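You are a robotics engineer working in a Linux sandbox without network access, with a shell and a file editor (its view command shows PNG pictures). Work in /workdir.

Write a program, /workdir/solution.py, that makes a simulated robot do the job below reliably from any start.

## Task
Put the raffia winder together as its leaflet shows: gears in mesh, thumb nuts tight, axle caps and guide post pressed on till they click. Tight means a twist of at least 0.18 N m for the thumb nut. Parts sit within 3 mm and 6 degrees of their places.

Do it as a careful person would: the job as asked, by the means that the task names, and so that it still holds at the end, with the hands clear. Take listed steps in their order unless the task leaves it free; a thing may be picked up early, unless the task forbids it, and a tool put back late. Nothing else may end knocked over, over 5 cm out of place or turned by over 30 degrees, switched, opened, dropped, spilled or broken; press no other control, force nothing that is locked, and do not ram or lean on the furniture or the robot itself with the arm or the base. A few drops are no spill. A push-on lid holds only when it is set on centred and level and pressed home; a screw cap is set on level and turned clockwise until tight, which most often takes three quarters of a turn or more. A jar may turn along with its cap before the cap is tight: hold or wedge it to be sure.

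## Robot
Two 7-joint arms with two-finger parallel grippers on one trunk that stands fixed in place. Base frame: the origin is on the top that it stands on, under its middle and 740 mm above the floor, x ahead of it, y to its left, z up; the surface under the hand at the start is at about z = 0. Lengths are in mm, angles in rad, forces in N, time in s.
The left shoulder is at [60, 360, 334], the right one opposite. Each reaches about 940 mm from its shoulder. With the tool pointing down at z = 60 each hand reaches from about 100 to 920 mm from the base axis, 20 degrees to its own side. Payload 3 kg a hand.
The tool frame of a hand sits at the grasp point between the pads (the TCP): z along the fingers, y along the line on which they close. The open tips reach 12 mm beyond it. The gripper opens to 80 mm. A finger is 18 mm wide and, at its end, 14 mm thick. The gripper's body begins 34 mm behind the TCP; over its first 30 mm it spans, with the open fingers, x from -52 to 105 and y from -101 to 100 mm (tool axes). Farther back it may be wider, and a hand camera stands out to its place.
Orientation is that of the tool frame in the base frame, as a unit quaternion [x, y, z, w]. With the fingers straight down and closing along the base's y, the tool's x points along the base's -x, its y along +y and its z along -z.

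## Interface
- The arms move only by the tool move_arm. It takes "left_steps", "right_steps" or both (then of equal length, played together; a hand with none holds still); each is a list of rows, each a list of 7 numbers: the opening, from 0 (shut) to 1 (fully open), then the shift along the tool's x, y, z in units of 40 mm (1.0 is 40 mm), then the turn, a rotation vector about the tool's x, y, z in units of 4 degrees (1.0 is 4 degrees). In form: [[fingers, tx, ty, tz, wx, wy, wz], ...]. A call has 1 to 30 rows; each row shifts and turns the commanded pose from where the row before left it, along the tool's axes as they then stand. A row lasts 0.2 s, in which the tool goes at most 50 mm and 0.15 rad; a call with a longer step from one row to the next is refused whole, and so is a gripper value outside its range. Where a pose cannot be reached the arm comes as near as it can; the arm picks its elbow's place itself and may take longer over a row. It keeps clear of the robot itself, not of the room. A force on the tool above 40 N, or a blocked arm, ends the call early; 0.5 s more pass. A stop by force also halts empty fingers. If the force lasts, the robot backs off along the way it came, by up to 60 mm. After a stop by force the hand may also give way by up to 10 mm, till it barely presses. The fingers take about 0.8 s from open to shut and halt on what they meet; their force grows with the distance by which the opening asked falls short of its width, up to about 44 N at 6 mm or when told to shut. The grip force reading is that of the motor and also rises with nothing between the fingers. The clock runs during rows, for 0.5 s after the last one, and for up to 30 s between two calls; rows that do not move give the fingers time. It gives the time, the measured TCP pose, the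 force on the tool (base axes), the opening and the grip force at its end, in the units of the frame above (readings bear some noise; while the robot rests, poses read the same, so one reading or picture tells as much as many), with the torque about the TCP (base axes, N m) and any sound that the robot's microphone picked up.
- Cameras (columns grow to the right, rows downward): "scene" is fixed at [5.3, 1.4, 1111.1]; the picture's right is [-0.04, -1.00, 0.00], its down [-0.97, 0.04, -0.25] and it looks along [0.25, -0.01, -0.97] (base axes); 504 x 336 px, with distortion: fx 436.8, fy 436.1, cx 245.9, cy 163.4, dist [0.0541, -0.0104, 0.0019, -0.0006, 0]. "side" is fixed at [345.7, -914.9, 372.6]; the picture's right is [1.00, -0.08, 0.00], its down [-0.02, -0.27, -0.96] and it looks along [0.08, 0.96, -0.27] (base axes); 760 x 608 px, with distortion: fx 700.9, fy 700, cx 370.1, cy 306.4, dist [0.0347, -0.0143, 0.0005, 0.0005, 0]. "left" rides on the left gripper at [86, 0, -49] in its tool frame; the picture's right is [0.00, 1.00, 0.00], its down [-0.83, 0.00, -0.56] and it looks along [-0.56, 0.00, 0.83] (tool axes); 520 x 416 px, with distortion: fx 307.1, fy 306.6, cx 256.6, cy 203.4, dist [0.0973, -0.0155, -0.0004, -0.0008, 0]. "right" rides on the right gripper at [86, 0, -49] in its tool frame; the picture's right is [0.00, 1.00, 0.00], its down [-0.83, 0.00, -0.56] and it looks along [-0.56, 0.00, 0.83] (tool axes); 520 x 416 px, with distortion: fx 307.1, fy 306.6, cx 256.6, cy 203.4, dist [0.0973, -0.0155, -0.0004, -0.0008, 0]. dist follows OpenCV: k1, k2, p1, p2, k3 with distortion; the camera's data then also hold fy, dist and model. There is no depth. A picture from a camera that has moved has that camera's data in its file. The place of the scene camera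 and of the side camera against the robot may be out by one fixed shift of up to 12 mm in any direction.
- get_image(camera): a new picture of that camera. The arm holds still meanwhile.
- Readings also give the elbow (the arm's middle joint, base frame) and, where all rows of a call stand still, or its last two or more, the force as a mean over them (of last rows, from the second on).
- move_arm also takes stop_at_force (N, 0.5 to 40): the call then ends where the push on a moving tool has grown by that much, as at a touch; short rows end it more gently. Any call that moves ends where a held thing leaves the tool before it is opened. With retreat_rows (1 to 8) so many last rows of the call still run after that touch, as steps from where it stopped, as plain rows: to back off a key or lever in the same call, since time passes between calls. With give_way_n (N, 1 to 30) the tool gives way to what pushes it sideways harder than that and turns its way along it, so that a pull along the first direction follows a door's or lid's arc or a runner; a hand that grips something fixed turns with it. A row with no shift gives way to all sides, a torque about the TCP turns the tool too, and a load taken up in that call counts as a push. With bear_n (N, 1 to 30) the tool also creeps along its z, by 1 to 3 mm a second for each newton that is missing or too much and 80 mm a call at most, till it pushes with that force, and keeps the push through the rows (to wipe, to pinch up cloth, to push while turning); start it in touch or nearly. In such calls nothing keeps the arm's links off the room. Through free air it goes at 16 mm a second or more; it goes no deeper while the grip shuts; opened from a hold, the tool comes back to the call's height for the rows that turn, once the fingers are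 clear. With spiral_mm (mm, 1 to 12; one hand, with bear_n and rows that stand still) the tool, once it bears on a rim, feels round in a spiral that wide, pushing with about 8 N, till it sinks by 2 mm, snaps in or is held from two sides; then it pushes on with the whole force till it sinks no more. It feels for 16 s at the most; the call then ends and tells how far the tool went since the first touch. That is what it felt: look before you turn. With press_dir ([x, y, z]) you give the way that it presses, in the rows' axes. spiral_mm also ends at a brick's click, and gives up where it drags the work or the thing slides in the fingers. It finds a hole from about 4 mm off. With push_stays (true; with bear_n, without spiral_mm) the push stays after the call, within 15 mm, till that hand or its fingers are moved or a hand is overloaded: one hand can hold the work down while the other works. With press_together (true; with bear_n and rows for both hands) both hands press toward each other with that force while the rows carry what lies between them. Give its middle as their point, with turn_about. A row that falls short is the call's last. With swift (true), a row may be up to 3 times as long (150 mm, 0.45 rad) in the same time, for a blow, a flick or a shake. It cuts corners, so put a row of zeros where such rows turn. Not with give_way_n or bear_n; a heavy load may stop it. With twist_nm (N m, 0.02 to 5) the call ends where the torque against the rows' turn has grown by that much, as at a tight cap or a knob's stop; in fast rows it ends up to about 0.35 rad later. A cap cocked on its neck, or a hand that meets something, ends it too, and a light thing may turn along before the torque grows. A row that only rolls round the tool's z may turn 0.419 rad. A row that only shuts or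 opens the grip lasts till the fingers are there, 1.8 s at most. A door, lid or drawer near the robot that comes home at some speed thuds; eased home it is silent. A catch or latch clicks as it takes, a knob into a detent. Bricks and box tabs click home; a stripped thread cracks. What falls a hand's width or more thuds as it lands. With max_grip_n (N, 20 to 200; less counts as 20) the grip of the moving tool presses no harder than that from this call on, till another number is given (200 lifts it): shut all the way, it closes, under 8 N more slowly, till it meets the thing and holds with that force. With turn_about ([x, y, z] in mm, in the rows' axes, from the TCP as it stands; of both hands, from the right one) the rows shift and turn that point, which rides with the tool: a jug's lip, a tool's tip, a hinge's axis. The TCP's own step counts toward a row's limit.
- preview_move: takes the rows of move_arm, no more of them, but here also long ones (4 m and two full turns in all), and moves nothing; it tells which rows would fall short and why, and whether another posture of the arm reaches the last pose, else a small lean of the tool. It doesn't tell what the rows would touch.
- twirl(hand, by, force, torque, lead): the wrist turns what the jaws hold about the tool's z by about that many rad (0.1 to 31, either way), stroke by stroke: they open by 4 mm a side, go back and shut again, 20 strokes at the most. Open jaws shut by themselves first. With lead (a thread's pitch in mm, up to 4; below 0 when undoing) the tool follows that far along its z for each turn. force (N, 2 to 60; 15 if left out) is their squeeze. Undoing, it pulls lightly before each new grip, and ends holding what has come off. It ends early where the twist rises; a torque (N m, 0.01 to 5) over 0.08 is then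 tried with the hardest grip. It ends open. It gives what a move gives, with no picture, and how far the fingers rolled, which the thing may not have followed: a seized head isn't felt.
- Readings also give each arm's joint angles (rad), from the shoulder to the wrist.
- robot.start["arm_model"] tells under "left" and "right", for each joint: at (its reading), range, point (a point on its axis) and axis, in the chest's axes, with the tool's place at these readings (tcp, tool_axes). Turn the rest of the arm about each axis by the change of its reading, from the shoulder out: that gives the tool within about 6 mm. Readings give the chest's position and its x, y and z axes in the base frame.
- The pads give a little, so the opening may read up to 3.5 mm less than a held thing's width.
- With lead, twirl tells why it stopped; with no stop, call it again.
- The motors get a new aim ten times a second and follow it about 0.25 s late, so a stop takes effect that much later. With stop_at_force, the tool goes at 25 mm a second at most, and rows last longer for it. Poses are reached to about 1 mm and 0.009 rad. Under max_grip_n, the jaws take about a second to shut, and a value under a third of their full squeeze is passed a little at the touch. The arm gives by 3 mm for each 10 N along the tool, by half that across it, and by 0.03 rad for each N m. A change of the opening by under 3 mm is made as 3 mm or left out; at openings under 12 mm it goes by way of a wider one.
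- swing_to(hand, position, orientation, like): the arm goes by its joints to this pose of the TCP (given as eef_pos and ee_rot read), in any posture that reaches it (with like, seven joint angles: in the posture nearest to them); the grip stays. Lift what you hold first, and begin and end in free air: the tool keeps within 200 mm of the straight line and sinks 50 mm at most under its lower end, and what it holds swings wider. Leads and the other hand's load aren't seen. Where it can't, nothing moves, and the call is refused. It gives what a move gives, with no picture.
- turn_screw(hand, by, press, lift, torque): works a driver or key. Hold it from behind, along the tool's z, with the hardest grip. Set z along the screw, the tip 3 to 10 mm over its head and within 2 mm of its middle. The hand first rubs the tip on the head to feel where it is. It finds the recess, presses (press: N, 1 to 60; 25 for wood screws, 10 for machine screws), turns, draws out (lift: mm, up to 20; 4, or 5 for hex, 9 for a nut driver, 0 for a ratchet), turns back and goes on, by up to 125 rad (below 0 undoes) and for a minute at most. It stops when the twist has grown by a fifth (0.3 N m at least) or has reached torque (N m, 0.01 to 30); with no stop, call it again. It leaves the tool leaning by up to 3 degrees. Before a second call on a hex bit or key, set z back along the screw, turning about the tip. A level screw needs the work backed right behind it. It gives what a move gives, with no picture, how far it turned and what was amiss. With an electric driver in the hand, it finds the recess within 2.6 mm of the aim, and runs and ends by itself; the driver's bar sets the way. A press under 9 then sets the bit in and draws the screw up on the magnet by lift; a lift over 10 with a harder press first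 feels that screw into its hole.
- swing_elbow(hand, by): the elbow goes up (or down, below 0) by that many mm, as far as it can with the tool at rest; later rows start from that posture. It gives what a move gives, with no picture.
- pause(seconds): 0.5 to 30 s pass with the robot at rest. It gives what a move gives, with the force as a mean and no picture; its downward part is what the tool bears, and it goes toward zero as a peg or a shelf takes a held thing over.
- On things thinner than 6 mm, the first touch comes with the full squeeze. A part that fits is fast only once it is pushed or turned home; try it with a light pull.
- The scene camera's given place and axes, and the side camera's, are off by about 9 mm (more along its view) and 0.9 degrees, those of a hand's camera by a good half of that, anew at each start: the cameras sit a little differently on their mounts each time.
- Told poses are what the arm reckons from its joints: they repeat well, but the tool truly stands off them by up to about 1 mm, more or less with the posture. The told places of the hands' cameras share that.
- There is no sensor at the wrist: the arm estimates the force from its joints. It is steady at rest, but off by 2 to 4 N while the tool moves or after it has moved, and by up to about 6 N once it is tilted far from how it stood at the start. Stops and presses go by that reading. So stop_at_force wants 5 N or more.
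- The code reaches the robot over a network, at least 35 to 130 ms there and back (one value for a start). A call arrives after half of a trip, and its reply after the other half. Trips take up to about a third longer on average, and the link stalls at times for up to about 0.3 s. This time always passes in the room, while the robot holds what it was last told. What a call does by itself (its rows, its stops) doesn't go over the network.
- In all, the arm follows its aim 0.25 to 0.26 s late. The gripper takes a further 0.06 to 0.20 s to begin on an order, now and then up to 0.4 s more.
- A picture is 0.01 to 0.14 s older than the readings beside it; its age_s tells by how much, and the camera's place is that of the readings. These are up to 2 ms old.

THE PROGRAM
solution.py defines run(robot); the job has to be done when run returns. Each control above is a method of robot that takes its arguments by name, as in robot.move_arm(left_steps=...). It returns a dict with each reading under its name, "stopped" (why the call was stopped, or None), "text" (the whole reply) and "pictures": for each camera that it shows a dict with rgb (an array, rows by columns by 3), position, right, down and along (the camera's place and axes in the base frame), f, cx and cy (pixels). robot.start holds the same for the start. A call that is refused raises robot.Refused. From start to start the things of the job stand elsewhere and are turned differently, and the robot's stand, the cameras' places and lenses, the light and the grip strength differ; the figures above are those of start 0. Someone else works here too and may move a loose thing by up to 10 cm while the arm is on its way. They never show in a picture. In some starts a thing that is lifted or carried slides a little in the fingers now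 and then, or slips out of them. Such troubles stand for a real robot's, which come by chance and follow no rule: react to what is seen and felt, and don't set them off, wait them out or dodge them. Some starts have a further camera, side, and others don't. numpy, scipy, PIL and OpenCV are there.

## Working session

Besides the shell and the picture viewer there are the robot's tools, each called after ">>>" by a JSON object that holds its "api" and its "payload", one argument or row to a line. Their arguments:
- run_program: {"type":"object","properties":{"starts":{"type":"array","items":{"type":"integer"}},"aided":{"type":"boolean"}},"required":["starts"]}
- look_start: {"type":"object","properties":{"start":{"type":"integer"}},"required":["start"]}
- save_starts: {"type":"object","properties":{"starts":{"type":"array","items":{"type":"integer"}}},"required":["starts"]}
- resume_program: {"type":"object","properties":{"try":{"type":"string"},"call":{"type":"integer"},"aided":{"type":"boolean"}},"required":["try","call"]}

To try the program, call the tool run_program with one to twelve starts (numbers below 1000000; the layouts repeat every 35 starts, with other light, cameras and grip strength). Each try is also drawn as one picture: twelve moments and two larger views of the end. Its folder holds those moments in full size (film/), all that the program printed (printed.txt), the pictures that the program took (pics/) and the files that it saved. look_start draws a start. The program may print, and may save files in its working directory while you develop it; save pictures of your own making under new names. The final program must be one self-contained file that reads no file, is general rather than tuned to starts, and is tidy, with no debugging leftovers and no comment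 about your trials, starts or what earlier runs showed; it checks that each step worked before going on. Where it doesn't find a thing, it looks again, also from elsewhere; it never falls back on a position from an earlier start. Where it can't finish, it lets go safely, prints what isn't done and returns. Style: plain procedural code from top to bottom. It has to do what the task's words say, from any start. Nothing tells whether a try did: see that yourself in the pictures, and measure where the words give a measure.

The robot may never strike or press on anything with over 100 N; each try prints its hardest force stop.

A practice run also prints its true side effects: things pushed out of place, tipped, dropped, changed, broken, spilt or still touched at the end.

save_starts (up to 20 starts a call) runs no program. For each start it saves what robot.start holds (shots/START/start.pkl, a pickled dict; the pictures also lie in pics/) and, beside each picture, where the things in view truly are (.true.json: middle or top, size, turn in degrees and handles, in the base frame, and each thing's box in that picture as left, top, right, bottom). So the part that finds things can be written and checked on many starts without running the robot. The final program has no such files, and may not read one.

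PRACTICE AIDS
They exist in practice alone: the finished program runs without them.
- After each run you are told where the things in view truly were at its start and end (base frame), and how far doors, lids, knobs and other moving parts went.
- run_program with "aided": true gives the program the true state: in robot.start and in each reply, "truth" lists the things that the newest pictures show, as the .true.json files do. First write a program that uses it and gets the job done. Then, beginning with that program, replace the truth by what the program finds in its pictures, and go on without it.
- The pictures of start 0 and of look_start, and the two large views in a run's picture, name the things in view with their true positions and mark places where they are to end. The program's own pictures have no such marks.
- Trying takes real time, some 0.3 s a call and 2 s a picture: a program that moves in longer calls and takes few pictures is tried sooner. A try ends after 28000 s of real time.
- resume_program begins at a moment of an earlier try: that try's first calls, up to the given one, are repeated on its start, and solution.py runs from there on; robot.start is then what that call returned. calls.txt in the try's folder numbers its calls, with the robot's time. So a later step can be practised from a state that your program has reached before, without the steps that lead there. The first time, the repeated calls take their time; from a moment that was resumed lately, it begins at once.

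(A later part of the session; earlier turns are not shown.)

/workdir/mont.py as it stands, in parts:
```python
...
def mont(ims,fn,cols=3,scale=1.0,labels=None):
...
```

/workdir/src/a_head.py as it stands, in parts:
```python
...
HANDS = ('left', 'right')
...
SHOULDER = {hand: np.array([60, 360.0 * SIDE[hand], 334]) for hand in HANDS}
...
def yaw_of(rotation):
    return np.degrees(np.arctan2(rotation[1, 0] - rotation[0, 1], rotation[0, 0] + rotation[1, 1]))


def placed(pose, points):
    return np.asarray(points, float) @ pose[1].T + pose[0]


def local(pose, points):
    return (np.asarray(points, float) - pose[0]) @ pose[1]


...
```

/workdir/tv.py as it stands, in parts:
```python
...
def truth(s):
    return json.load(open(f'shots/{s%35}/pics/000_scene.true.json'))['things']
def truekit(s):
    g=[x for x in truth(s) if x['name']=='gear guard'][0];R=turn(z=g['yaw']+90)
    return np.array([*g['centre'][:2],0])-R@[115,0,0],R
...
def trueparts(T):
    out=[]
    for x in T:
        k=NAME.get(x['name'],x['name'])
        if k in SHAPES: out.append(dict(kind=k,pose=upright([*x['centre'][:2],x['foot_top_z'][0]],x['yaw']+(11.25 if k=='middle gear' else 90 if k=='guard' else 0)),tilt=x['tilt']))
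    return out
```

```bash
cd /workdir && cat src/b_vision.py src/c_detect.py
```

```text
# --------------------------------------------------------------------------------------- pictures

def make_view(picture, tool=None, opening=80):
    """A picture with its camera's data, its edges, and the hand that took it."""
    rgb = picture['rgb'].astype(np.float32)
    tones = cv2.GaussianBlur(16 * np.sqrt(rgb + 8), (0, 0), 0.7)
    logs = np.log(cv2.GaussianBlur(rgb, (0, 0), 1.0) + 6)
    tints = np.dstack([logs[..., 0] - logs[..., 1], logs[..., 2] - logs[..., 1], logs.mean(2)])
    tints -= np.median(tints[(np.hypot(tints[..., 0], tints[..., 1]) < 0.35) & (tints[..., 2] > 4)], 0)
    axes = Rotation.from_matrix(np.array([picture['right'], picture['down'], picture['along']]).T).as_matrix()
    told = np.array(picture['position'], float), axes
    lens = picture['f'], picture.get('fy', picture['f']), picture['cx'], picture['cy'], *picture['dist']
    return dict(tones=tones, grain=cv2.GaussianBlur(grain(tones), (0, 0), 1.0), tints=tints, told=told, camera=told,
                lens=lens, tool=tool, opening=opening)


def grain(tones):
    """The direction of the edges at each pixel, as a doubled angle whose length tells how distinct it is."""
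    across, down = (cv2.Sobel(tones, cv2.CV_32F, *order, scale=1 / 8) for order in ((1, 0), (0, 1)))
    a, b, c = (across * across).mean(2), (down * down).mean(2), (across * down).mean(2)
    return np.dstack([a - b, 2 * c]) / (a + b + 4)[..., None]


def corrected(view, fix):
    """The view with its camera shifted and turned on its mount."""
    return dict(view, camera=compose(view['told'], (fix[:3], turn(*fix[3:6]))))


def project(view, points):
    seen = local(view['camera'], points)
    f, fy, cx, cy, k1, k2, p1, p2, k3 = view['lens']
    depth = np.maximum(seen[..., 2], 1e-3)
    x, y = np.clip(seen[..., 0] / depth, -1.3, 1.3), np.clip(seen[..., 1] / depth, -1.3, 1.3)
    r2 = x * x + y * y
    bulge = 1 + r2 * (k1 + r2 * (k2 + r2 * k3))
    return np.stack([f * (x * bulge + 2 * p1 * x * y + p2 * (r2 + 2 * x * x)) + cx,
                     fy * (y * bulge + p1 * (r2 + 2 * y * y) + 2 * p2 * x * y) + cy], -1)


def sample(image, pixels, mode=cv2.INTER_LINEAR):
    """The image's values at a table of pixels."""
    values = cv2.remap(image, pixels.astype(np.float32), None, mode, borderMode=cv2.BORDER_REPLICATE)
    return values.reshape(*pixels.shape[:2], -1)


def in_frame(view, pixels, margin=3):
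    size = np.array(view['tones'].shape[1::-1])
    return ((pixels > margin) & (pixels < size - 1 - margin)).all(-1)


def in_sight(view, points, others=(), margin=1):
    """Which points lie in the picture, hidden neither by the fingers nor by the other things."""
    eye = view['camera'][0]
    shown = in_frame(view, project(view, points))
    if view['tool']:
        for mirror in ([1, 1, 1], [1, -1, 1]):
            pad = [0, view['opening'] / 2, 0]
            seen, origin = (local(view['tool'], p) * mirror - pad for p in (points, eye))
            for x0, x1, y0, y1, front in FINGER_BOXES:
                shown &= ~behind_box(seen, origin, np.array([x0, y0, -40]) - margin, np.array([x1, y1, front]) + margin)
    for other in others:
        seen, origin = local(other['pose'], points), local(other['pose'], eye)
        if other['kind'] == 'leaflet':
            slab = upright([0, 0, 0])[0], turn(y=np.degrees(np.arcsin(LEAFLET_SLOPE[0])))
            shown &= ~behind_box(local(slab, seen), local(slab, origin), [-5, -215, 0], [30, 215, 310])
        else:
            shown &= ~behind_shape(other['kind'], seen, origin, margin)
    return shown


def edges_in(view, kind, pose, others=()):
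    """The edges of a thing that the view should show, in its own frame, and their share of all its edges."""
    points, directions = outline(kind, local(pose, view['camera'][0]))
    shown = in_sight(view, placed(pose, points), others)
    return points[shown], directions[shown], shown.mean()


def edge_match(view, points, directions):
    """For rows of points: how well the picture's edges run along the given directions, up to 1."""
    pixels = project(view, points)
    along = unit(project(view, points + 0.2 * directions) - pixels)
    found = sample(view['grain'], pixels)
    match = found[..., 0] * (along[..., 1] ** 2 - along[..., 0] ** 2) - 2 * found[..., 1] * along.prod(-1)
    return (match * in_frame(view, pixels)).mean(-1)


def edge_gaps(image, view, points, directions, reach):
    """For each point: its pixel, the normal there, how far along it the picture's edge lies, and a weight."""
    pixels = project(view, points)
    along = unit(project(view, points + 0.2 * directions) - pixels)
    normals = along[:, ::-1] * [1, -1]
    steps = np.arange(-reach - 1, reach + 1.01, 0.5)
    cuts = pixels[:, None] + steps[:, None] * normals[:, None]
    profile = sum(sample(image, cuts + k * along[:, None], cv2.INTER_CUBIC) for k in (-1, 0, 1)) / 3
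    slope = np.sqrt(((profile[:, 2:] - profile[:, :-2]) ** 2).mean(2))
    steps, before, middle, after = steps[2:-2], slope[:, :-2], slope[:, 1:-1], slope[:, 2:]
    peaks = (middle >= after) & (middle > before)
    best = np.argmax(peaks * np.sqrt(middle) * np.exp(-(steps / reach) ** 2), 1)
    a, b, c = (values[np.arange(len(points)), best] for values in (before, middle, after))
    gaps = steps[best] + 0.25 * np.clip((a - c) / np.minimum(a - 2 * b + c, -1e-6), -1, 1)
    return pixels, normals, gaps, 4 * peaks.any(1) * b * b / (b * b + 16) / (1 + (gaps / (0.35 * reach)) ** 2)


def nudged(pose, change, frame=np.eye(3)):
    """The pose shifted and turned in place, along and about the axes of the frame."""
    return pose[0] + frame @ change[:3], turn(*(frame @ change[3:])) @ pose[1]


def search_pose(views, kind, pose, shifts, yaws=(0,), others=()):
    """The best of the shifted and turned poses, with its match."""
    best = pose, -1
    for yaw in yaws:
        trial = pose[0], pose[1] @ turn(z=yaw)
        total, weight = np.zeros(len(shifts)), 1e-9
        for view in views:
            points, directions, share = edges_in(view, kind, trial, others)
            if len(points) >= 8:
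                total += share * edge_match(view, placed(trial, points) + shifts[:, None], directions @ trial[1].T)
                weight += share
        if total.max() / weight > best[1]:
            best = shifted(trial, shifts[total.argmax()]), total.max() / weight
    return best


def fit_pose(views, kind, pose, freedom, others=(), frame=np.eye(3), reaches=(3, 2.5, 2, 2)):
    """Draws a thing's outline onto the edges in the views; freedom tells how far it may shift and turn."""
    change, stiffness = np.zeros(6), 1 / np.maximum(freedom, 1e-3) ** 2
    for reach in reaches:
        normal, pull = np.diag(stiffness), -stiffness * change
        trial = nudged(pose, change, frame)
        for view in views:
            points, directions, _ = edges_in(view, kind, trial, others)
            if len(points) < 8:
                continue
            pixels, normals, gaps, weights = edge_gaps(view['tones'], view, placed(trial, points),
                                                       directions @ trial[1].T, reach)
            slopes = np.stack([((project(view, placed(nudged(trial, step, frame), points)) - pixels) * normals).sum(1)
                               for step in 0.01 * np.eye(6)], 1) / 0.01
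            normal += slopes.T @ (slopes * weights[:, None])
            pull += slopes.T @ (weights * gaps)
        change += np.linalg.solve(normal, pull)
    return search_pose(views, kind, nudged(pose, change, frame), np.zeros((1, 3)), others=others)


def flatten(view, image, xs, ys, z):
    """The image as it lies on a level plane, rows along x and columns along y, and where it is known."""
    pixels = project(view, mesh(xs, ys, [z]).reshape(len(xs), len(ys), 3))
    return sample(image, pixels), in_frame(view, pixels)


# ------------------------------------------------------------- the base, the cameras, the leaflet

def woodiness(view):
    warmth = view['tints'][..., 0] - view['tints'][..., 1]
    return np.clip((warmth - np.percentile(warmth, 25) - 0.3) / 0.3, 0, 1).astype(np.float32)


def find_base(views, middle, reach, yaws, cell=4):
    """The pose and match of the wooden bar of the base's size that stands out best."""
    steps = np.arange(-reach - 220, reach + 221, cell)
    xs, ys = middle[0] + steps, middle[1] + steps
    flats = [flatten(view, woodiness(view), xs, ys, 12) for view in views]
    wood = sum(flat[..., 0] * known for flat, known in flats) / np.maximum(sum(known for _, known in flats), 1)
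    offsets = mesh(*[np.arange(-220, 221, cell)] * 2, [0])
    best = None, -1
    for yaw in yaws:
        beyond = (np.abs(offsets @ turn(z=yaw))[:, :2] - [43, 186]).max(1)
        bar, border = np.clip(0.5 - beyond / cell, 0, 1), np.clip(0.5 - (np.abs(beyond - 12) - 12) / cell, 0, 1)
        pattern = (bar / bar.sum() - border / border.sum()).reshape(int(len(offsets) ** 0.5), -1)
        match = cv2.matchTemplate(wood.astype(np.float32), pattern.astype(np.float32), cv2.TM_CCORR)
        if match.max() > best[1]:
            row, column = np.unravel_index(match.argmax(), match.shape)
            best = upright([xs[row] + 220, ys[column] + 220, 0], yaw), match.max()
    return best


def calibrate(views, kit):
    """How a hand's camera sits on its mount and where that hand finds the kit, with the outline's match."""
    spread = np.array([6, 6, 9, 0.6, 0.6, 0.6, 8, 8, 2])
    values = np.zeros(9)

    def model(view, guess):
        return corrected(view, guess), nudged(kit, np.array([guess[6], guess[7], 0, 0, 0, guess[8]]))

    for reach in (30, 20, 12, 6, 5, 4, 3, 3, 2, 2):
        normal, pull = np.diag(1 / spread ** 2), -values / spread ** 2
        for view in views:
            seen, pose = model(view, values)
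            eye = local(pose, seen['camera'][0])
            if reach > 5:
                points, directions = join(rectangle(18, 42, 185))
                points[(np.cross(directions, UP) * (eye - points)).sum(1) > 0, 2] = 0
                image = 90 * woodiness(view)
            else:
                guard = outline('guard', eye - GUARD_REST)
                points, directions = join([outline('base', eye), (guard[0] + GUARD_REST, guard[1])])
                image = view['tones']
            pixels, normals, gaps, weights = edge_gaps(image, seen, placed(pose, points), directions @ pose[1].T, reach)
            weights *= in_sight(seen, placed(pose, points), margin=3)
            moved = [model(view, values + step) for step in 0.01 * np.eye(9)]
            slopes = np.stack([((project(v, placed(p, points)) - pixels) * normals).sum(1) for v, p in moved], 1) / 0.01
            own, own_pull = slopes.T @ (slopes * weights[:, None]), slopes.T @ (weights * gaps)
            # Each view's told pose has a small error of its own, which is eliminated here.
            share = own[:, :6] @ np.linalg.inv(own[:6, :6] + np.diag(1 / np.repeat([0.3, 0.04], 3) ** 2))
            normal += own - share @ own[:6]
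            pull += own_pull - share @ own_pull[:6]
        values += np.linalg.solve(normal, pull)
    pose = model(views[0], values)[1]
    match = search_pose([corrected(view, values) for view in views], 'base', pose, np.zeros((1, 3)))[1]
    return values[:6], pose, match


def find_leaflet(views, kit):
    """The pose of the leaflet behind the base, by its edges and the lines between its pictures."""
    pose = compose(kit, upright([170, 0, 0]))
    blurred = [dict(view, grain=cv2.GaussianBlur(view['grain'], (0, 0), 1.5)) for view in views]
    pose, _ = search_pose(blurred, 'leaflet', pose, mesh(range(-36, 40, 3), range(-75, 76, 3), [0]) @ kit[1].T,
                          np.arange(-6, 6.1, 1))
    return search_pose(views, 'leaflet', pose, mesh(range(-3, 4), range(-3, 4), [0]), np.arange(-1, 1.1, 0.25))


# -------------------------------------------------------------------------------- the loose parts

def likeness(kind, tints):
    """How much each colour is that of the part, from 0 to 1."""
    saturation = np.hypot(tints[..., 0], tints[..., 1])
    if kind in GREYS:
        darkest, lightest = GREYS[kind]
        within = np.minimum(tints[..., 2] - darkest, lightest - tints[..., 2])
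        return np.clip(3 - saturation / 0.12, 0, 1) * np.clip(0.5 + within / 0.2, 0, 1)
    hue, least = HUES[kind]
    off = np.abs(wrap(np.degrees(np.arctan2(tints[..., 1], tints[..., 0])) - hue))
    pale = np.clip(3.5 - saturation / 0.14, 0, 1) if kind == 'core' else 1
    return np.clip(2 * saturation / least - 1, 0, 1) * np.clip(2 - off / (12 + 1.2 / least), 0, 1) * pale


def colour_match(view, kind, pose, others):
    _, _, bottom, top, radius = solids(kind, -3.6)[0]
    points = np.vstack([ring(0, 0, top, radius - 1.8)[0], ring(0, 0, (bottom + top) / 2, radius)[0]])
    points = placed(pose, points[~behind_shape(kind, points, local(pose, view['camera'][0]))])
    points = points[in_sight(view, points, others)]
    return likeness(kind, sample(view['tints'], project(view, points)[None])).mean() if len(points) else 0


def hints(view, kinds, levels=(0,), cell=1.25):
    """Places where the view shows a circle or a patch of colour that could be the top of a standing part."""
    eye, axes = view['camera']
    corners = mesh([-0.85, 0.85], [-0.68, 0.68], [1]) @ axes.T
    corners = eye + corners * eye[2] / np.maximum(-corners[:, 2:], 0.6)
    xs, ys = (np.arange(corners[:, i].min(), corners[:, i].max(), cell) for i in (0, 1))
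    tones, known = flatten(view, view['tones'], xs, ys, 0)
    edges = grain(tones) * known[..., None]
    tints = flatten(view, view['tints'], xs, ys, 0)[0]
    found = []
    for kind, level in [(kind, level) for kind in kinds for level in levels]:
        _, _, _, top, radius = solids(kind, -2)[0]
        scale = eye[2] / (eye[2] - top - level)
        if not 1 < scale < 2.5:
            continue
        size = int((radius + 8) * scale / cell)
        dx, dy = np.mgrid[-size:size + 1, -size:size + 1] * cell / scale
        out, angle = np.hypot(dx, dy), np.arctan2(dx, dy)
        face = ((out < radius) & (out > 0.8 * radius - 3)).astype(np.float32)
        colour = (likeness(kind, tints) * known).astype(np.float32)
        if 'teeth' in SHAPES[kind]:
            around = ((out > radius + 5) & (out < radius + 8)).astype(np.float32)
            response = cv2.filter2D(colour, -1, face / face.sum() - around / around.sum())
        else:
            radii = [radius] + [mark[3] for mark in SHAPES[kind].get('rings', []) if mark[2] == top]
            rims = sum(np.exp(-((out - r) * scale / cell) ** 2) for r in radii)
            response = sum(cv2.filter2D(edges[..., i], -1, rims / rims.sum() * wave(2 * angle))
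                           for i, wave in enumerate((np.cos, np.sin)))
            response = response * np.minimum(0.3 + cv2.filter2D(colour, -1, face / face.sum()), 1)
        rows, columns = np.nonzero((response == cv2.dilate(response, np.ones((11, 11)))) & (response > 0.25))
        for i in np.argsort(-response[rows, columns])[:LOOSE[kind] + 5]:
            place = eye[:2] + (np.array([xs[rows[i]], ys[columns[i]]]) - eye[:2]) / scale
            found.append((kind, upright([*place, level])))
    return found


def yaw_trials(kind):
    if 'period' not in SHAPES[kind]:
        return [0]
    return np.arange(0, SHAPES[kind]['period'], 90 / SHAPES[kind].get('teeth', 12))


def examine(view, kind, pose, others, reach=4):
    """A part's best pose near the given one, and how sure the view makes it, from 0 to about 0.8."""
    steps = np.linspace(-reach, reach, 7)
    pose, _ = search_pose([view], kind, pose, mesh(steps, steps, [0]), yaw_trials(kind), others)
    pose, match = fit_pose([view], kind, pose, np.array([3, 3, 0.2, 0, 0, 5 * ('period' in SHAPES[kind])]), others)
    share = edges_in(view, kind, pose, others)[2]
    colour = colour_match(view, kind, pose, others)
    bonus = 0.15 if 'teeth' in SHAPES[kind] else 0
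    return pose, (match + bonus) * min(1, 0.25 + 1.25 * colour) * min(1, share / 0.8)


def explained(thing, eye, others):
    """Whether another thing takes up this thing's room or hides its middle from the eye."""
    middle = placed(thing['pose'], [[0, 0, solids(thing['kind'])[0][3] - 1]])
    return any(behind_shape(other['kind'], local(other['pose'], middle), local(other['pose'], eye), 2)[0]
               or (other['kind'] in LOOSE and np.linalg.norm(other['pose'][0] - thing['pose'][0])
                   < radius_of(other['kind']) + radius_of(thing['kind']) - 7)
               for other in others if other['kind'] != 'leaflet')


def sightings(views, kinds, others, levels=(0,)):
    """The standing parts that the views show, apart from the other things."""
    found = []
    for view in views:
        for kind, pose in hints(view, kinds, levels):
            if colour_match(view, kind, pose, others) > 0.25:
                pose, score = examine(view, kind, pose, others)
                if score > 0.36:
                    found.append(dict(kind=kind, pose=pose, score=score, eye=view['camera'][0]))
    kept = []
    for thing in sorted(found, key=lambda thing: -thing['score'] - radius_of(thing['kind']) / 60):
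        if not explained(thing, thing['eye'], list(others) + kept):
            kept.append(thing)
    return kept


def fixtures(kit, leaflet):
    """The things that stand still: the kit's base and holders, the leaflet, and the robot's feet."""
    things = [('base', kit), ('stand', compose(kit, upright(POST_STAND))), ('leaflet', leaflet),
              ('mast', upright([0, 0, 0]))]
    things += [('rest', compose(kit, upright([GUARD_REST[0], y, 0]))) for y in (-75, 75)]
    things += [('pedestal', upright([*SHOULDER[hand][:2], 0], 0)) for hand in HANDS]
    return [dict(kind=kind, pose=pose) for kind, pose in things]
```

```bash
cd /workdir && cat tv.py mk.sh sh.py mont.py; cat ex.py ex2.py
```

```text
import pickle,json,time,sys
exec(''.join(open('src/'+f).read() for f in ('a_head.py','b_vision.py','c_detect.py')))
from mont import mont
np.set_printoptions(suppress=True,precision=2,linewidth=200)
def truth(s):
    return json.load(open(f'shots/{s%35}/pics/000_scene.true.json'))['things']
def truekit(s):
    g=[x for x in truth(s) if x['name']=='gear guard'][0];R=turn(z=g['yaw']+90)
    return np.array([*g['centre'][:2],0])-R@[115,0,0],R
def toolpose(r,h): return np.array(r[h+'_eef_pos'],float),Rotation.from_quat(r[h+'_ee_rot']).as_matrix()
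def lview(l):
    h=l['hand']
    v=make_view(l['pic']) if h=='scene' else make_view(l['pic'],toolpose(l['r'],h),l['r'][h+'_grip_width'])
    v['rgb']=l['pic']['rgb'];v['name']=l['name'];v['hand']=h;return v
def draw(v,X,scale=1,col=(0,255,0),im=None):
    if im is None: im=cv2.resize(v['rgb'],None,fx=scale,fy=scale,interpolation=cv2.INTER_CUBIC)
    for u in project(v,X): cv2.circle(im,(int(round((u[0]+.5)*scale-.5)),int(round((u[1]+.5)*scale-.5))),int(scale>1.4),col,-1)
    return im
def drawthing(v,kind,pose,scale=1,im=None,col=(0,255,0)):
    return draw(v,placed(pose,edges_in(v,kind,pose)[0]),scale,col,im)
NAME={'brass bush':'bush','hand wheel':'wheel','card core':'core','top flange':'flange','small raffia spool':'spool','thumb nut':'nut','gear guard':'guard'}
def trueparts(T):
    out=[]
    for x in T:
        k=NAME.get(x['name'],x['name'])
        if k in SHAPES: out.append(dict(kind=k,pose=upright([*x['centre'][:2],x['foot_top_z'][0]],x['yaw']+(11.25 if k=='middle gear' else 90 if k=='guard' else 0)),tilt=x['tilt']))
    return out
(cat lib0.py; tail -n +2 kin.py; cat ex.py ex2.py mech.py t.py) > solution.py
import sys,pickle
from mont import *
L=pickle.load(open(sys.argv[1]+'/log.pkl','rb'))
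a=int(sys.argv[2]) if len(sys.argv)>2 else 0;b=int(sys.argv[3]) if len(sys.argv)>3 else 99
L=list(enumerate(L))[a:b]
mont([l['pic']['rgb'][::-1,::-1][:330,80:440] if l['hand'] in('left','right') else l['pic']['rgb'][:330,:360] for i,l in L],'v/a.png',4,1,[f"{i} {l['name']}" for i,l in L])
import cv2,numpy as np
def mont(ims,fn,cols=3,scale=1.0,labels=None):
    out=[]
    for i,im in enumerate(ims):
        im=np.ascontiguousarray(im)
        if scale!=1: im=cv2.resize(im,None,fx=scale,fy=scale,interpolation=cv2.INTER_CUBIC if scale>1 else cv2.INTER_AREA)
        else: im=im.copy()
        if labels: cv2.putText(im,str(labels[i]),(4,16),0,0.5,(255,0,255),1,cv2.LINE_AA)
        out.append(im)
    H=max(o.shape[0] for o in out);W=max(o.shape[1] for o in out)
    out=[np.pad(o,((0,H-o.shape[0]),(0,W-o.shape[1]),(0,0))) for o in out]
    while len(out)%cols: out.append(out[0]*0)
    g=np.vstack([np.hstack(out[i:i+cols]) for i in range(0,len(out),cols)])
    cv2.imwrite(fn,g[:,:,::-1])
W={}
SH={'left':np.array([60,360.]),'right':np.array([60,-360.])}
SG={'left':-1,'right':1}
def init(robot):
    W.update(robot=robot,r=robot.start,log=[],cmd={h:pose(robot.start,h) for h in SH},g={h:robot.start[h+'_grip_width']/80 for h in SH})
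    for h in SH: W['g'][h]=min(1,W['g'][h])
def call(name,**k):
    r=getattr(W['robot'],name)(**k)
    if 't' in r: W['r']=r
    return r
def mv(h,pts,g=None,step=45,ang=0.14,still=0,**k):
    if g is not None: W['g'][h]=g/80
    p0,R0=W['cmd'][h];rows=[]
    for p,R in pts:
        p=np.array(p,float);R=R0 if R is None else R
        rows+=rows_to(p0,R0,p,R,W['g'][h],step,ang);p0,R0=p,R
    rows+=[[W['g'][h],0,0,0,0,0,0]]*still
    W['cmd'][h]=(p0,R0)
    for i in range(0,len(rows),30):
        r=call('move_arm',**{h+'_steps':rows[i:i+30]},**k)
        if r['stopped']: break
    p1,R1=pose(r,h)
    if r['stopped'] or np.linalg.norm(p1-p0)>3 or 'bear_n' in k:
        if not k: print('!! short',h,p0,p1,r['stopped'],r['text'].split('\n')[-1])
        W['cmd'][h]=(p1,R1)
    return r
def grip(h,g,**k): return mv(h,[],g=g,still=1,**k)
def snap(h,name,cam=None):
    cam=cam or h
    q=call('get_image',camera=cam)
    W['log'].append(dict(name=name,hand=cam,pic=q['pictures'][cam],truth=q.get('truth'),r={k:v for k,v in W['r'].items() if k!='pictures'}))
    return q['pictures'][cam]
def solve(h,p,R):
    A=W['A'][h];d=np.array(p)[:2]-SH[h];az=np.arctan2(d[1],d[0])*SG[h]
    c=[ik(A,np.array(p,float),R,[az,0,0,2.3,k5,0.8,k]) for k in (-2.5,0,1.5) for k5 in (0,1,-1)]
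    return min(c,key=lambda x:round(x[1])+0.1*abs(x[0][2])+0.01*abs(x[0][4]))
def swing(h,p,R):
    q,e=solve(h,p,R)
    try:
        r=call('swing_to',hand=h,position=[float(x) for x in p],orientation=[float(x) for x in Rot.from_matrix(R).as_quat()],like=[float(x) for x in q])
        W['cmd'][h]=(np.array(p,float),R)
        print('swing',h,np.array(p),e,q,np.array(r[h+'_joint angles']),pose(r,h)[0]-p,r['stopped'])
        return True
    except W['robot'].Refused as ex:
        print('refused',h,p,e,ex); return False
def save(): pickle.dump(W['log'],open('log.pkl','wb'))
def wrap(a): return (a+180)%360-180
def axes(yaw,tilt=0): return Rz(yaw)@Ry(-tilt)@DOWN
def polar(h,p,R):
    d=p[:2]-SH[h];az=np.degrees(np.arctan2(d[1],d[0]))
    Q=Rz(-az)@R@DOWN
    ax=np.cross([0,0,1.],Q[:,2]);n=np.linalg.norm(ax)
    lean=ax/max(n,1e-9)*np.arctan2(n,Q[2,2])
    S=rot(-lean)@Q
    rel=SG[h]*np.degrees(np.arctan2(S[1,0],S[0,0]))
    return np.array([az,np.linalg.norm(d),p[2],wrap(rel-45)+45,*np.degrees(lean[:2])])
def unpolar(h,c):
    az=np.radians(c[0])
    return np.array([*(SH[h]+c[1]*np.array([np.cos(az),np.sin(az)])),c[2]]),Rz(c[0])@rot(np.radians([c[4],c[5],0]))@Rz(SG[h]*c[3])@DOWN
def span(r,z,lean):
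    a=np.radians(lean)
    return np.hypot(r+207*np.sin(a)-88*np.cos(a),z+207*np.cos(a)+88*np.sin(a)-334)
def eased(c):
    c=c.copy()
    while span(c[1],c[2],c[5])<236 and c[5]<60: c[5]+=0.5
    while span(c[1],c[2],c[5])>706 and c[5]>-45: c[5]-=0.5
    return c
def route(h,a,b,H):
    a=polar(h,*a);b=polar(h,*b);a1=a.copy();b1=b.copy();a1[2]=max(H,a[2]);b1[2]=max(H,b[2])
    out=[]
    for u,v in ((a,a1),(a1,b1),(b1,b)):
        d=np.abs(v-u)
        L=max(np.linalg.norm([np.radians(d[0])*max(u[1],v[1]),d[1],d[2]])/42,(abs(v[0]-u[0]+SG[h]*(v[3]-u[3]))+np.hypot(d[4],d[5]))/7.5)
        if L<0.02: continue
        n=int(np.ceil(L))
        out+=[unpolar(h,eased(u+(v-u)*(i+1)/n)) for i in range(n)]
    return out
def travel(h,p,R,H=170,g=None):
    pts=route(h,W['cmd'][h],(np.array(p,float),R),H)
    if pts: return mv(h,pts,g=g,step=49,ang=0.148)
def park(h):
    travel(h,*unpolar(h,np.array([-SG[h]*50,420,330,0,0,0])),H=330)
def prev(h,pts):
    p0,R0=W['cmd'][h];rows=[]
    for p,R in pts:
        rows+=rows_to(p0,R0,p,R,W['g'][h],400,1.0);p0,R0=p,R
    return W['robot'].preview_move(**{h+'_steps':rows})['text']
def aim(h,target,yaw,dist,tilt=0):
    R=axes(yaw,tilt)
    return np.array(target,float)-R@(np.array([86,0,-49])+dist*np.array([-0.56,0,0.83])),R
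def azim(h,p): d=np.array(p)[:2]-SH[h]; return np.degrees(np.arctan2(d[1],d[0]))
```

```bash
cd /workdir && cat kin.py mech.py; cat t.py | head -120; ls runs; cat start0/pics/000_right.json
```

```text
from lib0 import *
def skew(a): return np.array([[0,-a[2],a[1]],[a[2],0,-a[0]],[-a[1],a[0],0.]])
def rot(v): return cv2.Rodrigues(np.asarray(v,float))[0]
def rotvec(R): return Rot.from_matrix(R).as_rotvec()
def arm(start,h):
    m=start['arm_model'][h]; c=np.array(start['chest position'])
    ax=np.array(m['axis']); ax/=np.linalg.norm(ax,axis=1)[:,None]
    return dict(at=np.array(m['at']),lim=np.array(m['range']),pt=np.array(m['point'])+c,ax=ax,tcp=np.array(m['tcp'])+c,R=Rot.from_matrix(np.array(m['tool_axes']).T).as_matrix())
def fk(A,q):
    R=np.eye(3);t=np.zeros(3);P=[];X=[]
    for i in range(7):
        p=R@A['pt'][i]+t;a=R@A['ax'][i];P.append(p);X.append(a)
        Q=rot(a*(q[i]-A['at'][i]));R=Q@R;t=Q@(t-p)+p
    return R@A['tcp']+t,R@A['R'],np.array(P),np.array(X)
def ik(A,p,R,q,it=60,m=0.03):
    q=np.array(q,float)
    for _ in range(it):
        p0,R0,P,X=fk(A,q)
        e=np.r_[(p-p0)/300,rotvec(R@R0.T)]
        J=np.vstack([np.cross(X,p0-P).T/300,X.T,np.eye(7)[2]*0.05])
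        e=np.r_[e,-q[2]*0.05]
        d=np.linalg.solve(J.T@J+1e-4*np.eye(7),J.T@e)
        d*=min(1,0.4/np.abs(d).max())
        q=np.clip(q+d,A['lim'][:,0]+m,A['lim'][:,1]-m)
        if np.abs(d).max()<1e-4: break
    p0,R0,P,X=fk(A,q)
    return q,np.linalg.norm(p-p0)+300*np.linalg.norm(rotvec(R@R0.T))
K=np.array([385.,65,0])
def at(y,z=0): return K+[0,y,z]
def rep(h,tag):
    r=W['r'];print(tag,pose(r,h)[0],'F',np.array(r[h+'_force']),'M',np.array(r[h+'_moment']),'w',r[h+'_grip_width'],'|',(r['stopped'] or '')[15:110],'|',[l for l in r['text'].split('\n') if not l.startswith(('left_','right_','t:','chest','left joints','right joints','stop'))],'t',r['t'])
def truth(name,near):
    q=call('get_image',camera='scene');T=q['truth'];T=T['things'] if isinstance(T,dict) else T
    L=[x for x in T if x['name']==name]
    if not L: return None
    return min(L,key=lambda x:np.linalg.norm(np.array(x['centre'][:2])-np.array(near)[:2]))
def pick(h,c,z,yaw,tilt=0,op=40,H=190,**k):
    R=axes(yaw,tilt);p=np.array([c[0],c[1],z])
    travel(h,p+[0,0,60],R,H=H,g=op)
    mv(h,[(p,R)],step=25,still=1);grip(h,0,**k);rep(h,'gripped')
    mv(h,[(p+[0,0,40],R)],step=25);snap(h,'held')
def thread(h,y,ztop,zend,yaw,tilt=0,H=190,off=(0,0,0)):
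    R=axes(yaw,tilt);p=at(y)+off
    travel(h,p+[0,0,ztop+6],R,H=H);mv(h,[],still=3);snap(h,'above');rep(h,'above')
    r=mv(h,[(p+[0,0,zend],R)],step=5,stop_at_force=7);rep(h,'down');snap(h,'down')
    return r
def release(h,op,up=60):
    grip(h,op);rep(h,'open');p,R=W['cmd'][h]
    mv(h,[(p+[0,0,up],R)],step=25);snap(h,'after')
def run(robot):
    init(robot)
    try: main()
    finally: save()
def settle(h,p,R,n=3,tol=0.25,gain=1.0):
    out=[]
    for i in range(n+1):
        q,Q=pose(W['r'],h);e=np.array(p)-q;a=rotvec(R@Q.T);out.append(np.r_[e,np.degrees(a)])
        if np.linalg.norm(e[:2])<tol or i==n: break
        p0,R0=W['cmd'][h]
        mv(h,[(p0+gain*e,rot(a*gain)@R0)],still=2)
    print('settle',*[o.round(1) for o in out])

def go(h,p,R,H=190,g=None,up=8):
    p=np.array(p,float)
    travel(h,p+[0,0,up],R,H=H,g=g);mv(h,[(p,R)],step=15,still=2);settle(h,p,R,n=1,tol=0.5)
def down(h,dz,**k):
    p0,R0=W['cmd'][h];return mv(h,[(p0-[0,0,dz],R0)],**k)
def take(h,c,z,yaw,tilt=0,op=40,**k):
    go(h,[c[0],c[1],z],axes(yaw,tilt),g=op,up=50);grip(h,0,**k);rep(h,'grip');down(h,-40,step=25);snap(h,'held')
def put(h,y,ztip,zend,yaw,op,x=0):
    go(h,at(y,ztip+3)+[x,0,0],axes(yaw));snap(h,'above')
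    down(h,ztip+3-zend,step=3,stop_at_force=10);rep(h,'down');snap(h,'down')
    if op: release(h,op)
def short(h,pts):
    t=prev(h,pts)
    return t
def main():
    park('left');h='right'
    for rel in (0,180,90):
        travel(h,*unpolar(h,np.array([0,400,200,rel,0,0])),H=300)
        for r in (130,150,175,200,230,260):
            for lean in (0,10,20,30,40,50,60):
                if rel==90 and lean>30: continue
                t=short(h,[unpolar(h,np.array([0,400,150,rel,0,lean])),unpolar(h,np.array([0,r+40,60,rel,0,lean])),unpolar(h,np.array([0,r,20,rel,0,lean]))])
                print(rel,r,lean,t.replace('\n',' '))
003_start3
004_start0
005_start0
006_start0
007_start0
008_start18
008_start28
008_start4
009_start0
010_start0
011_start0
012_start0
013_start0
{"position": [394.8, -432.0, 410.2], "right": [-0.0009, 1.0, 0.0016], "down": [0.8268, -0.0001, 0.5626], "along": [0.5626, 0.0019, -0.8268], "f": 307.1, "cx": 256.6, "cy": 203.4, "fy": 306.6, "dist": [0.0973, -0.0155, -0.0004, -0.0008, 0], "model": "radial", "age_s": 0.045}
```

View /workdir/start0/pics/000_scene.png

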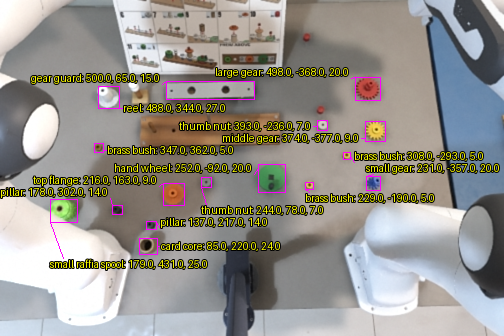

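View /workdir/start0/pics/000_side.png

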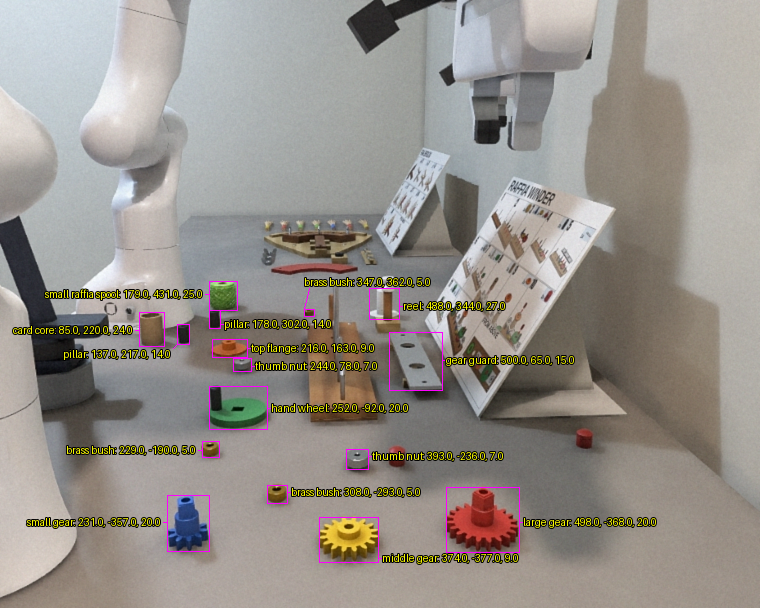

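```bash
cd /workdir && export OMP_NUM_THREADS=1 OPENBLAS_NUM_THREADS=1 && cat > q.py <<'E'
from tv import *
allp=[]
for s in range(35):
    k=truekit(s);P=trueparts(truth(s))
    rr=[[int(np.linalg.norm(placed(k,[0,y,0])[:2]-SHOULDER[h][:2])) for y in (148,-158)] for h in HANDS]
    near=sorted(int(min(np.linalg.norm(p['pose'][0][:2]-SHOULDER[h][:2]) for h in HANDS)) for p in P)
    print(s,k[0][:2].round(),round(yaw_of(k[1])),rr,near[:4],near[-1],sum(n<324 for n in near))
    allp+=[local(k,p['pose'][0]) for p in P]
allp=np.array(allp);print(allp.min(0),allp.max(0))
E
python q.py; cat runs/013_start0/calls.txt | head -5; ls runs/013_start0
```

```text
0 [385.  65.] 0 [[356, 557], [658, 420]] [131, 138, 142, 162] 529 10
1 [ 335. -135.] 0 [[442, 708], [463, 283]] [150, 201, 210, 238] 534 8
2 [385. -35.] 0 [[408, 641], [573, 365]] [142, 245, 255, 278] 576 5
3 [ 385. -235.] 0 [[552, 820], [424, 326]] [166, 168, 225, 230] 584 7
4 [385. -35.] 0 [[408, 641], [573, 365]] [177, 213, 227, 255] 547 4
5 [385. -35.] 0 [[408, 641], [573, 365]] [214, 240, 244, 279] 547 5
6 [385.  65.] 0 [[356, 557], [658, 420]] [189, 220, 260, 260] 529 6
7 [319.  56.] -45 [[414, 440], [635, 338]] [162, 189, 218, 252] 608 8
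8 [385. -35.] 0 [[408, 641], [573, 365]] [175, 181, 193, 222] 547 8
9 [385. -35.] 0 [[408, 641], [573, 365]] [167, 204, 231, 270] 547 5
10 [335. -85.] 0 [[404, 662], [504, 298]] [134, 152, 232, 246] 477 9
11 [385. -85.] 0 [[440, 685], [533, 345]] [161, 248, 281, 291] 518 6
12 [385.  15.] 0 [[380, 598], [615, 390]] [155, 216, 228, 252] 618 11
13 [385. -35.] 0 [[408, 641], [573, 365]] [134, 201, 208, 290] 555 7
14 [385.  65.] 0 [[356, 557], [658, 420]] [130, 199, 220, 240] 529 7
15 [ 385. -135.] 0 [[475, 729], [494, 331]] [141, 181, 211, 231] 494 7
16 [385. -35.] 0 [[408, 641], [573, 365]] [148, 171, 205, 260] 547 9
17 [385. -35.] 0 [[408, 641], [573, 365]] [161, 178, 238, 250] 563 9
18 [385. -35.] 0 [[408, 641], [573, 365]] [147, 174, 250, 274] 547 6
19 [385. -85.] 0 [[440, 685], [533, 345]] [176, 191, 197, 271] 518 7
20 [385. -35.] 0 [[408, 641], [573, 365]] [135, 188, 259, 301] 547 8
21 [335. -85.] 0 [[404, 662], [504, 298]] [152, 164, 196, 198] 477 10
22 [ 335. -135.] 0 [[442, 708], [463, 283]] [158, 169, 247, 259] 461 9
23 [335. -35.] 0 [[369, 617], [547, 321]] [135, 145, 158, 201] 507 7
24 [385. 165.] 0 [[328, 479], [747, 490]] [146, 177, 215, 223] 577 6
25 [ 385. -135.] 0 [[475, 729], [494, 331]] [148, 179, 227, 253] 494 7
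26 [385.  65.] 0 [[356, 557], [658, 420]] [156, 229, 254, 259] 529 8
27 [385.  65.] 0 [[356, 557], [658, 420]] [141, 209, 247, 267] 529 8
28 [385.  65.] 0 [[356, 557], [658, 420]] [159, 192, 220, 221] 537 8
29 [385.  15.] 0 [[380, 598], [615, 390]] [184, 221, 225, 252] 559 7
30 [385. 165.] 0 [[328, 479], [747, 490]] [141, 201, 258, 276] 520 7
31 [385. -35.] 0 [[408, 641], [573, 365]] [144, 202, 212, 231] 547 8
32 [385. -35.] 0 [[408, 641], [573, 365]] [166, 180, 234, 270] 547 9
33 [385.  65.] 0 [[356, 557], [658, 420]] [160, 161, 172, 199] 529 8
34 [ 385. -135.] 0 [[475, 729], [494, 331]] [165, 239, 267, 277] 563 5
[-307. -453.    0.] [285. 468.  12.]
1 4.4 s move_arm
2 6.2 s move_arm
3 6.3 s preview_move
4 6.4 s preview_move
5 6.5 s preview_move
calls.txt
film
film.png
log.pkl
pics
printed.txt
solution.py
```

```bash
cd /workdir && python - <<'E'
from mont import *
ims=[cv2.imread(f'shots/{s}/pics/000_scene.png')[:,:,::-1] for s in (7,4,18,28)]
mont(ims,'v/a.png',2,1,[7,4,18,28])
E
```

```text
(no output)
```

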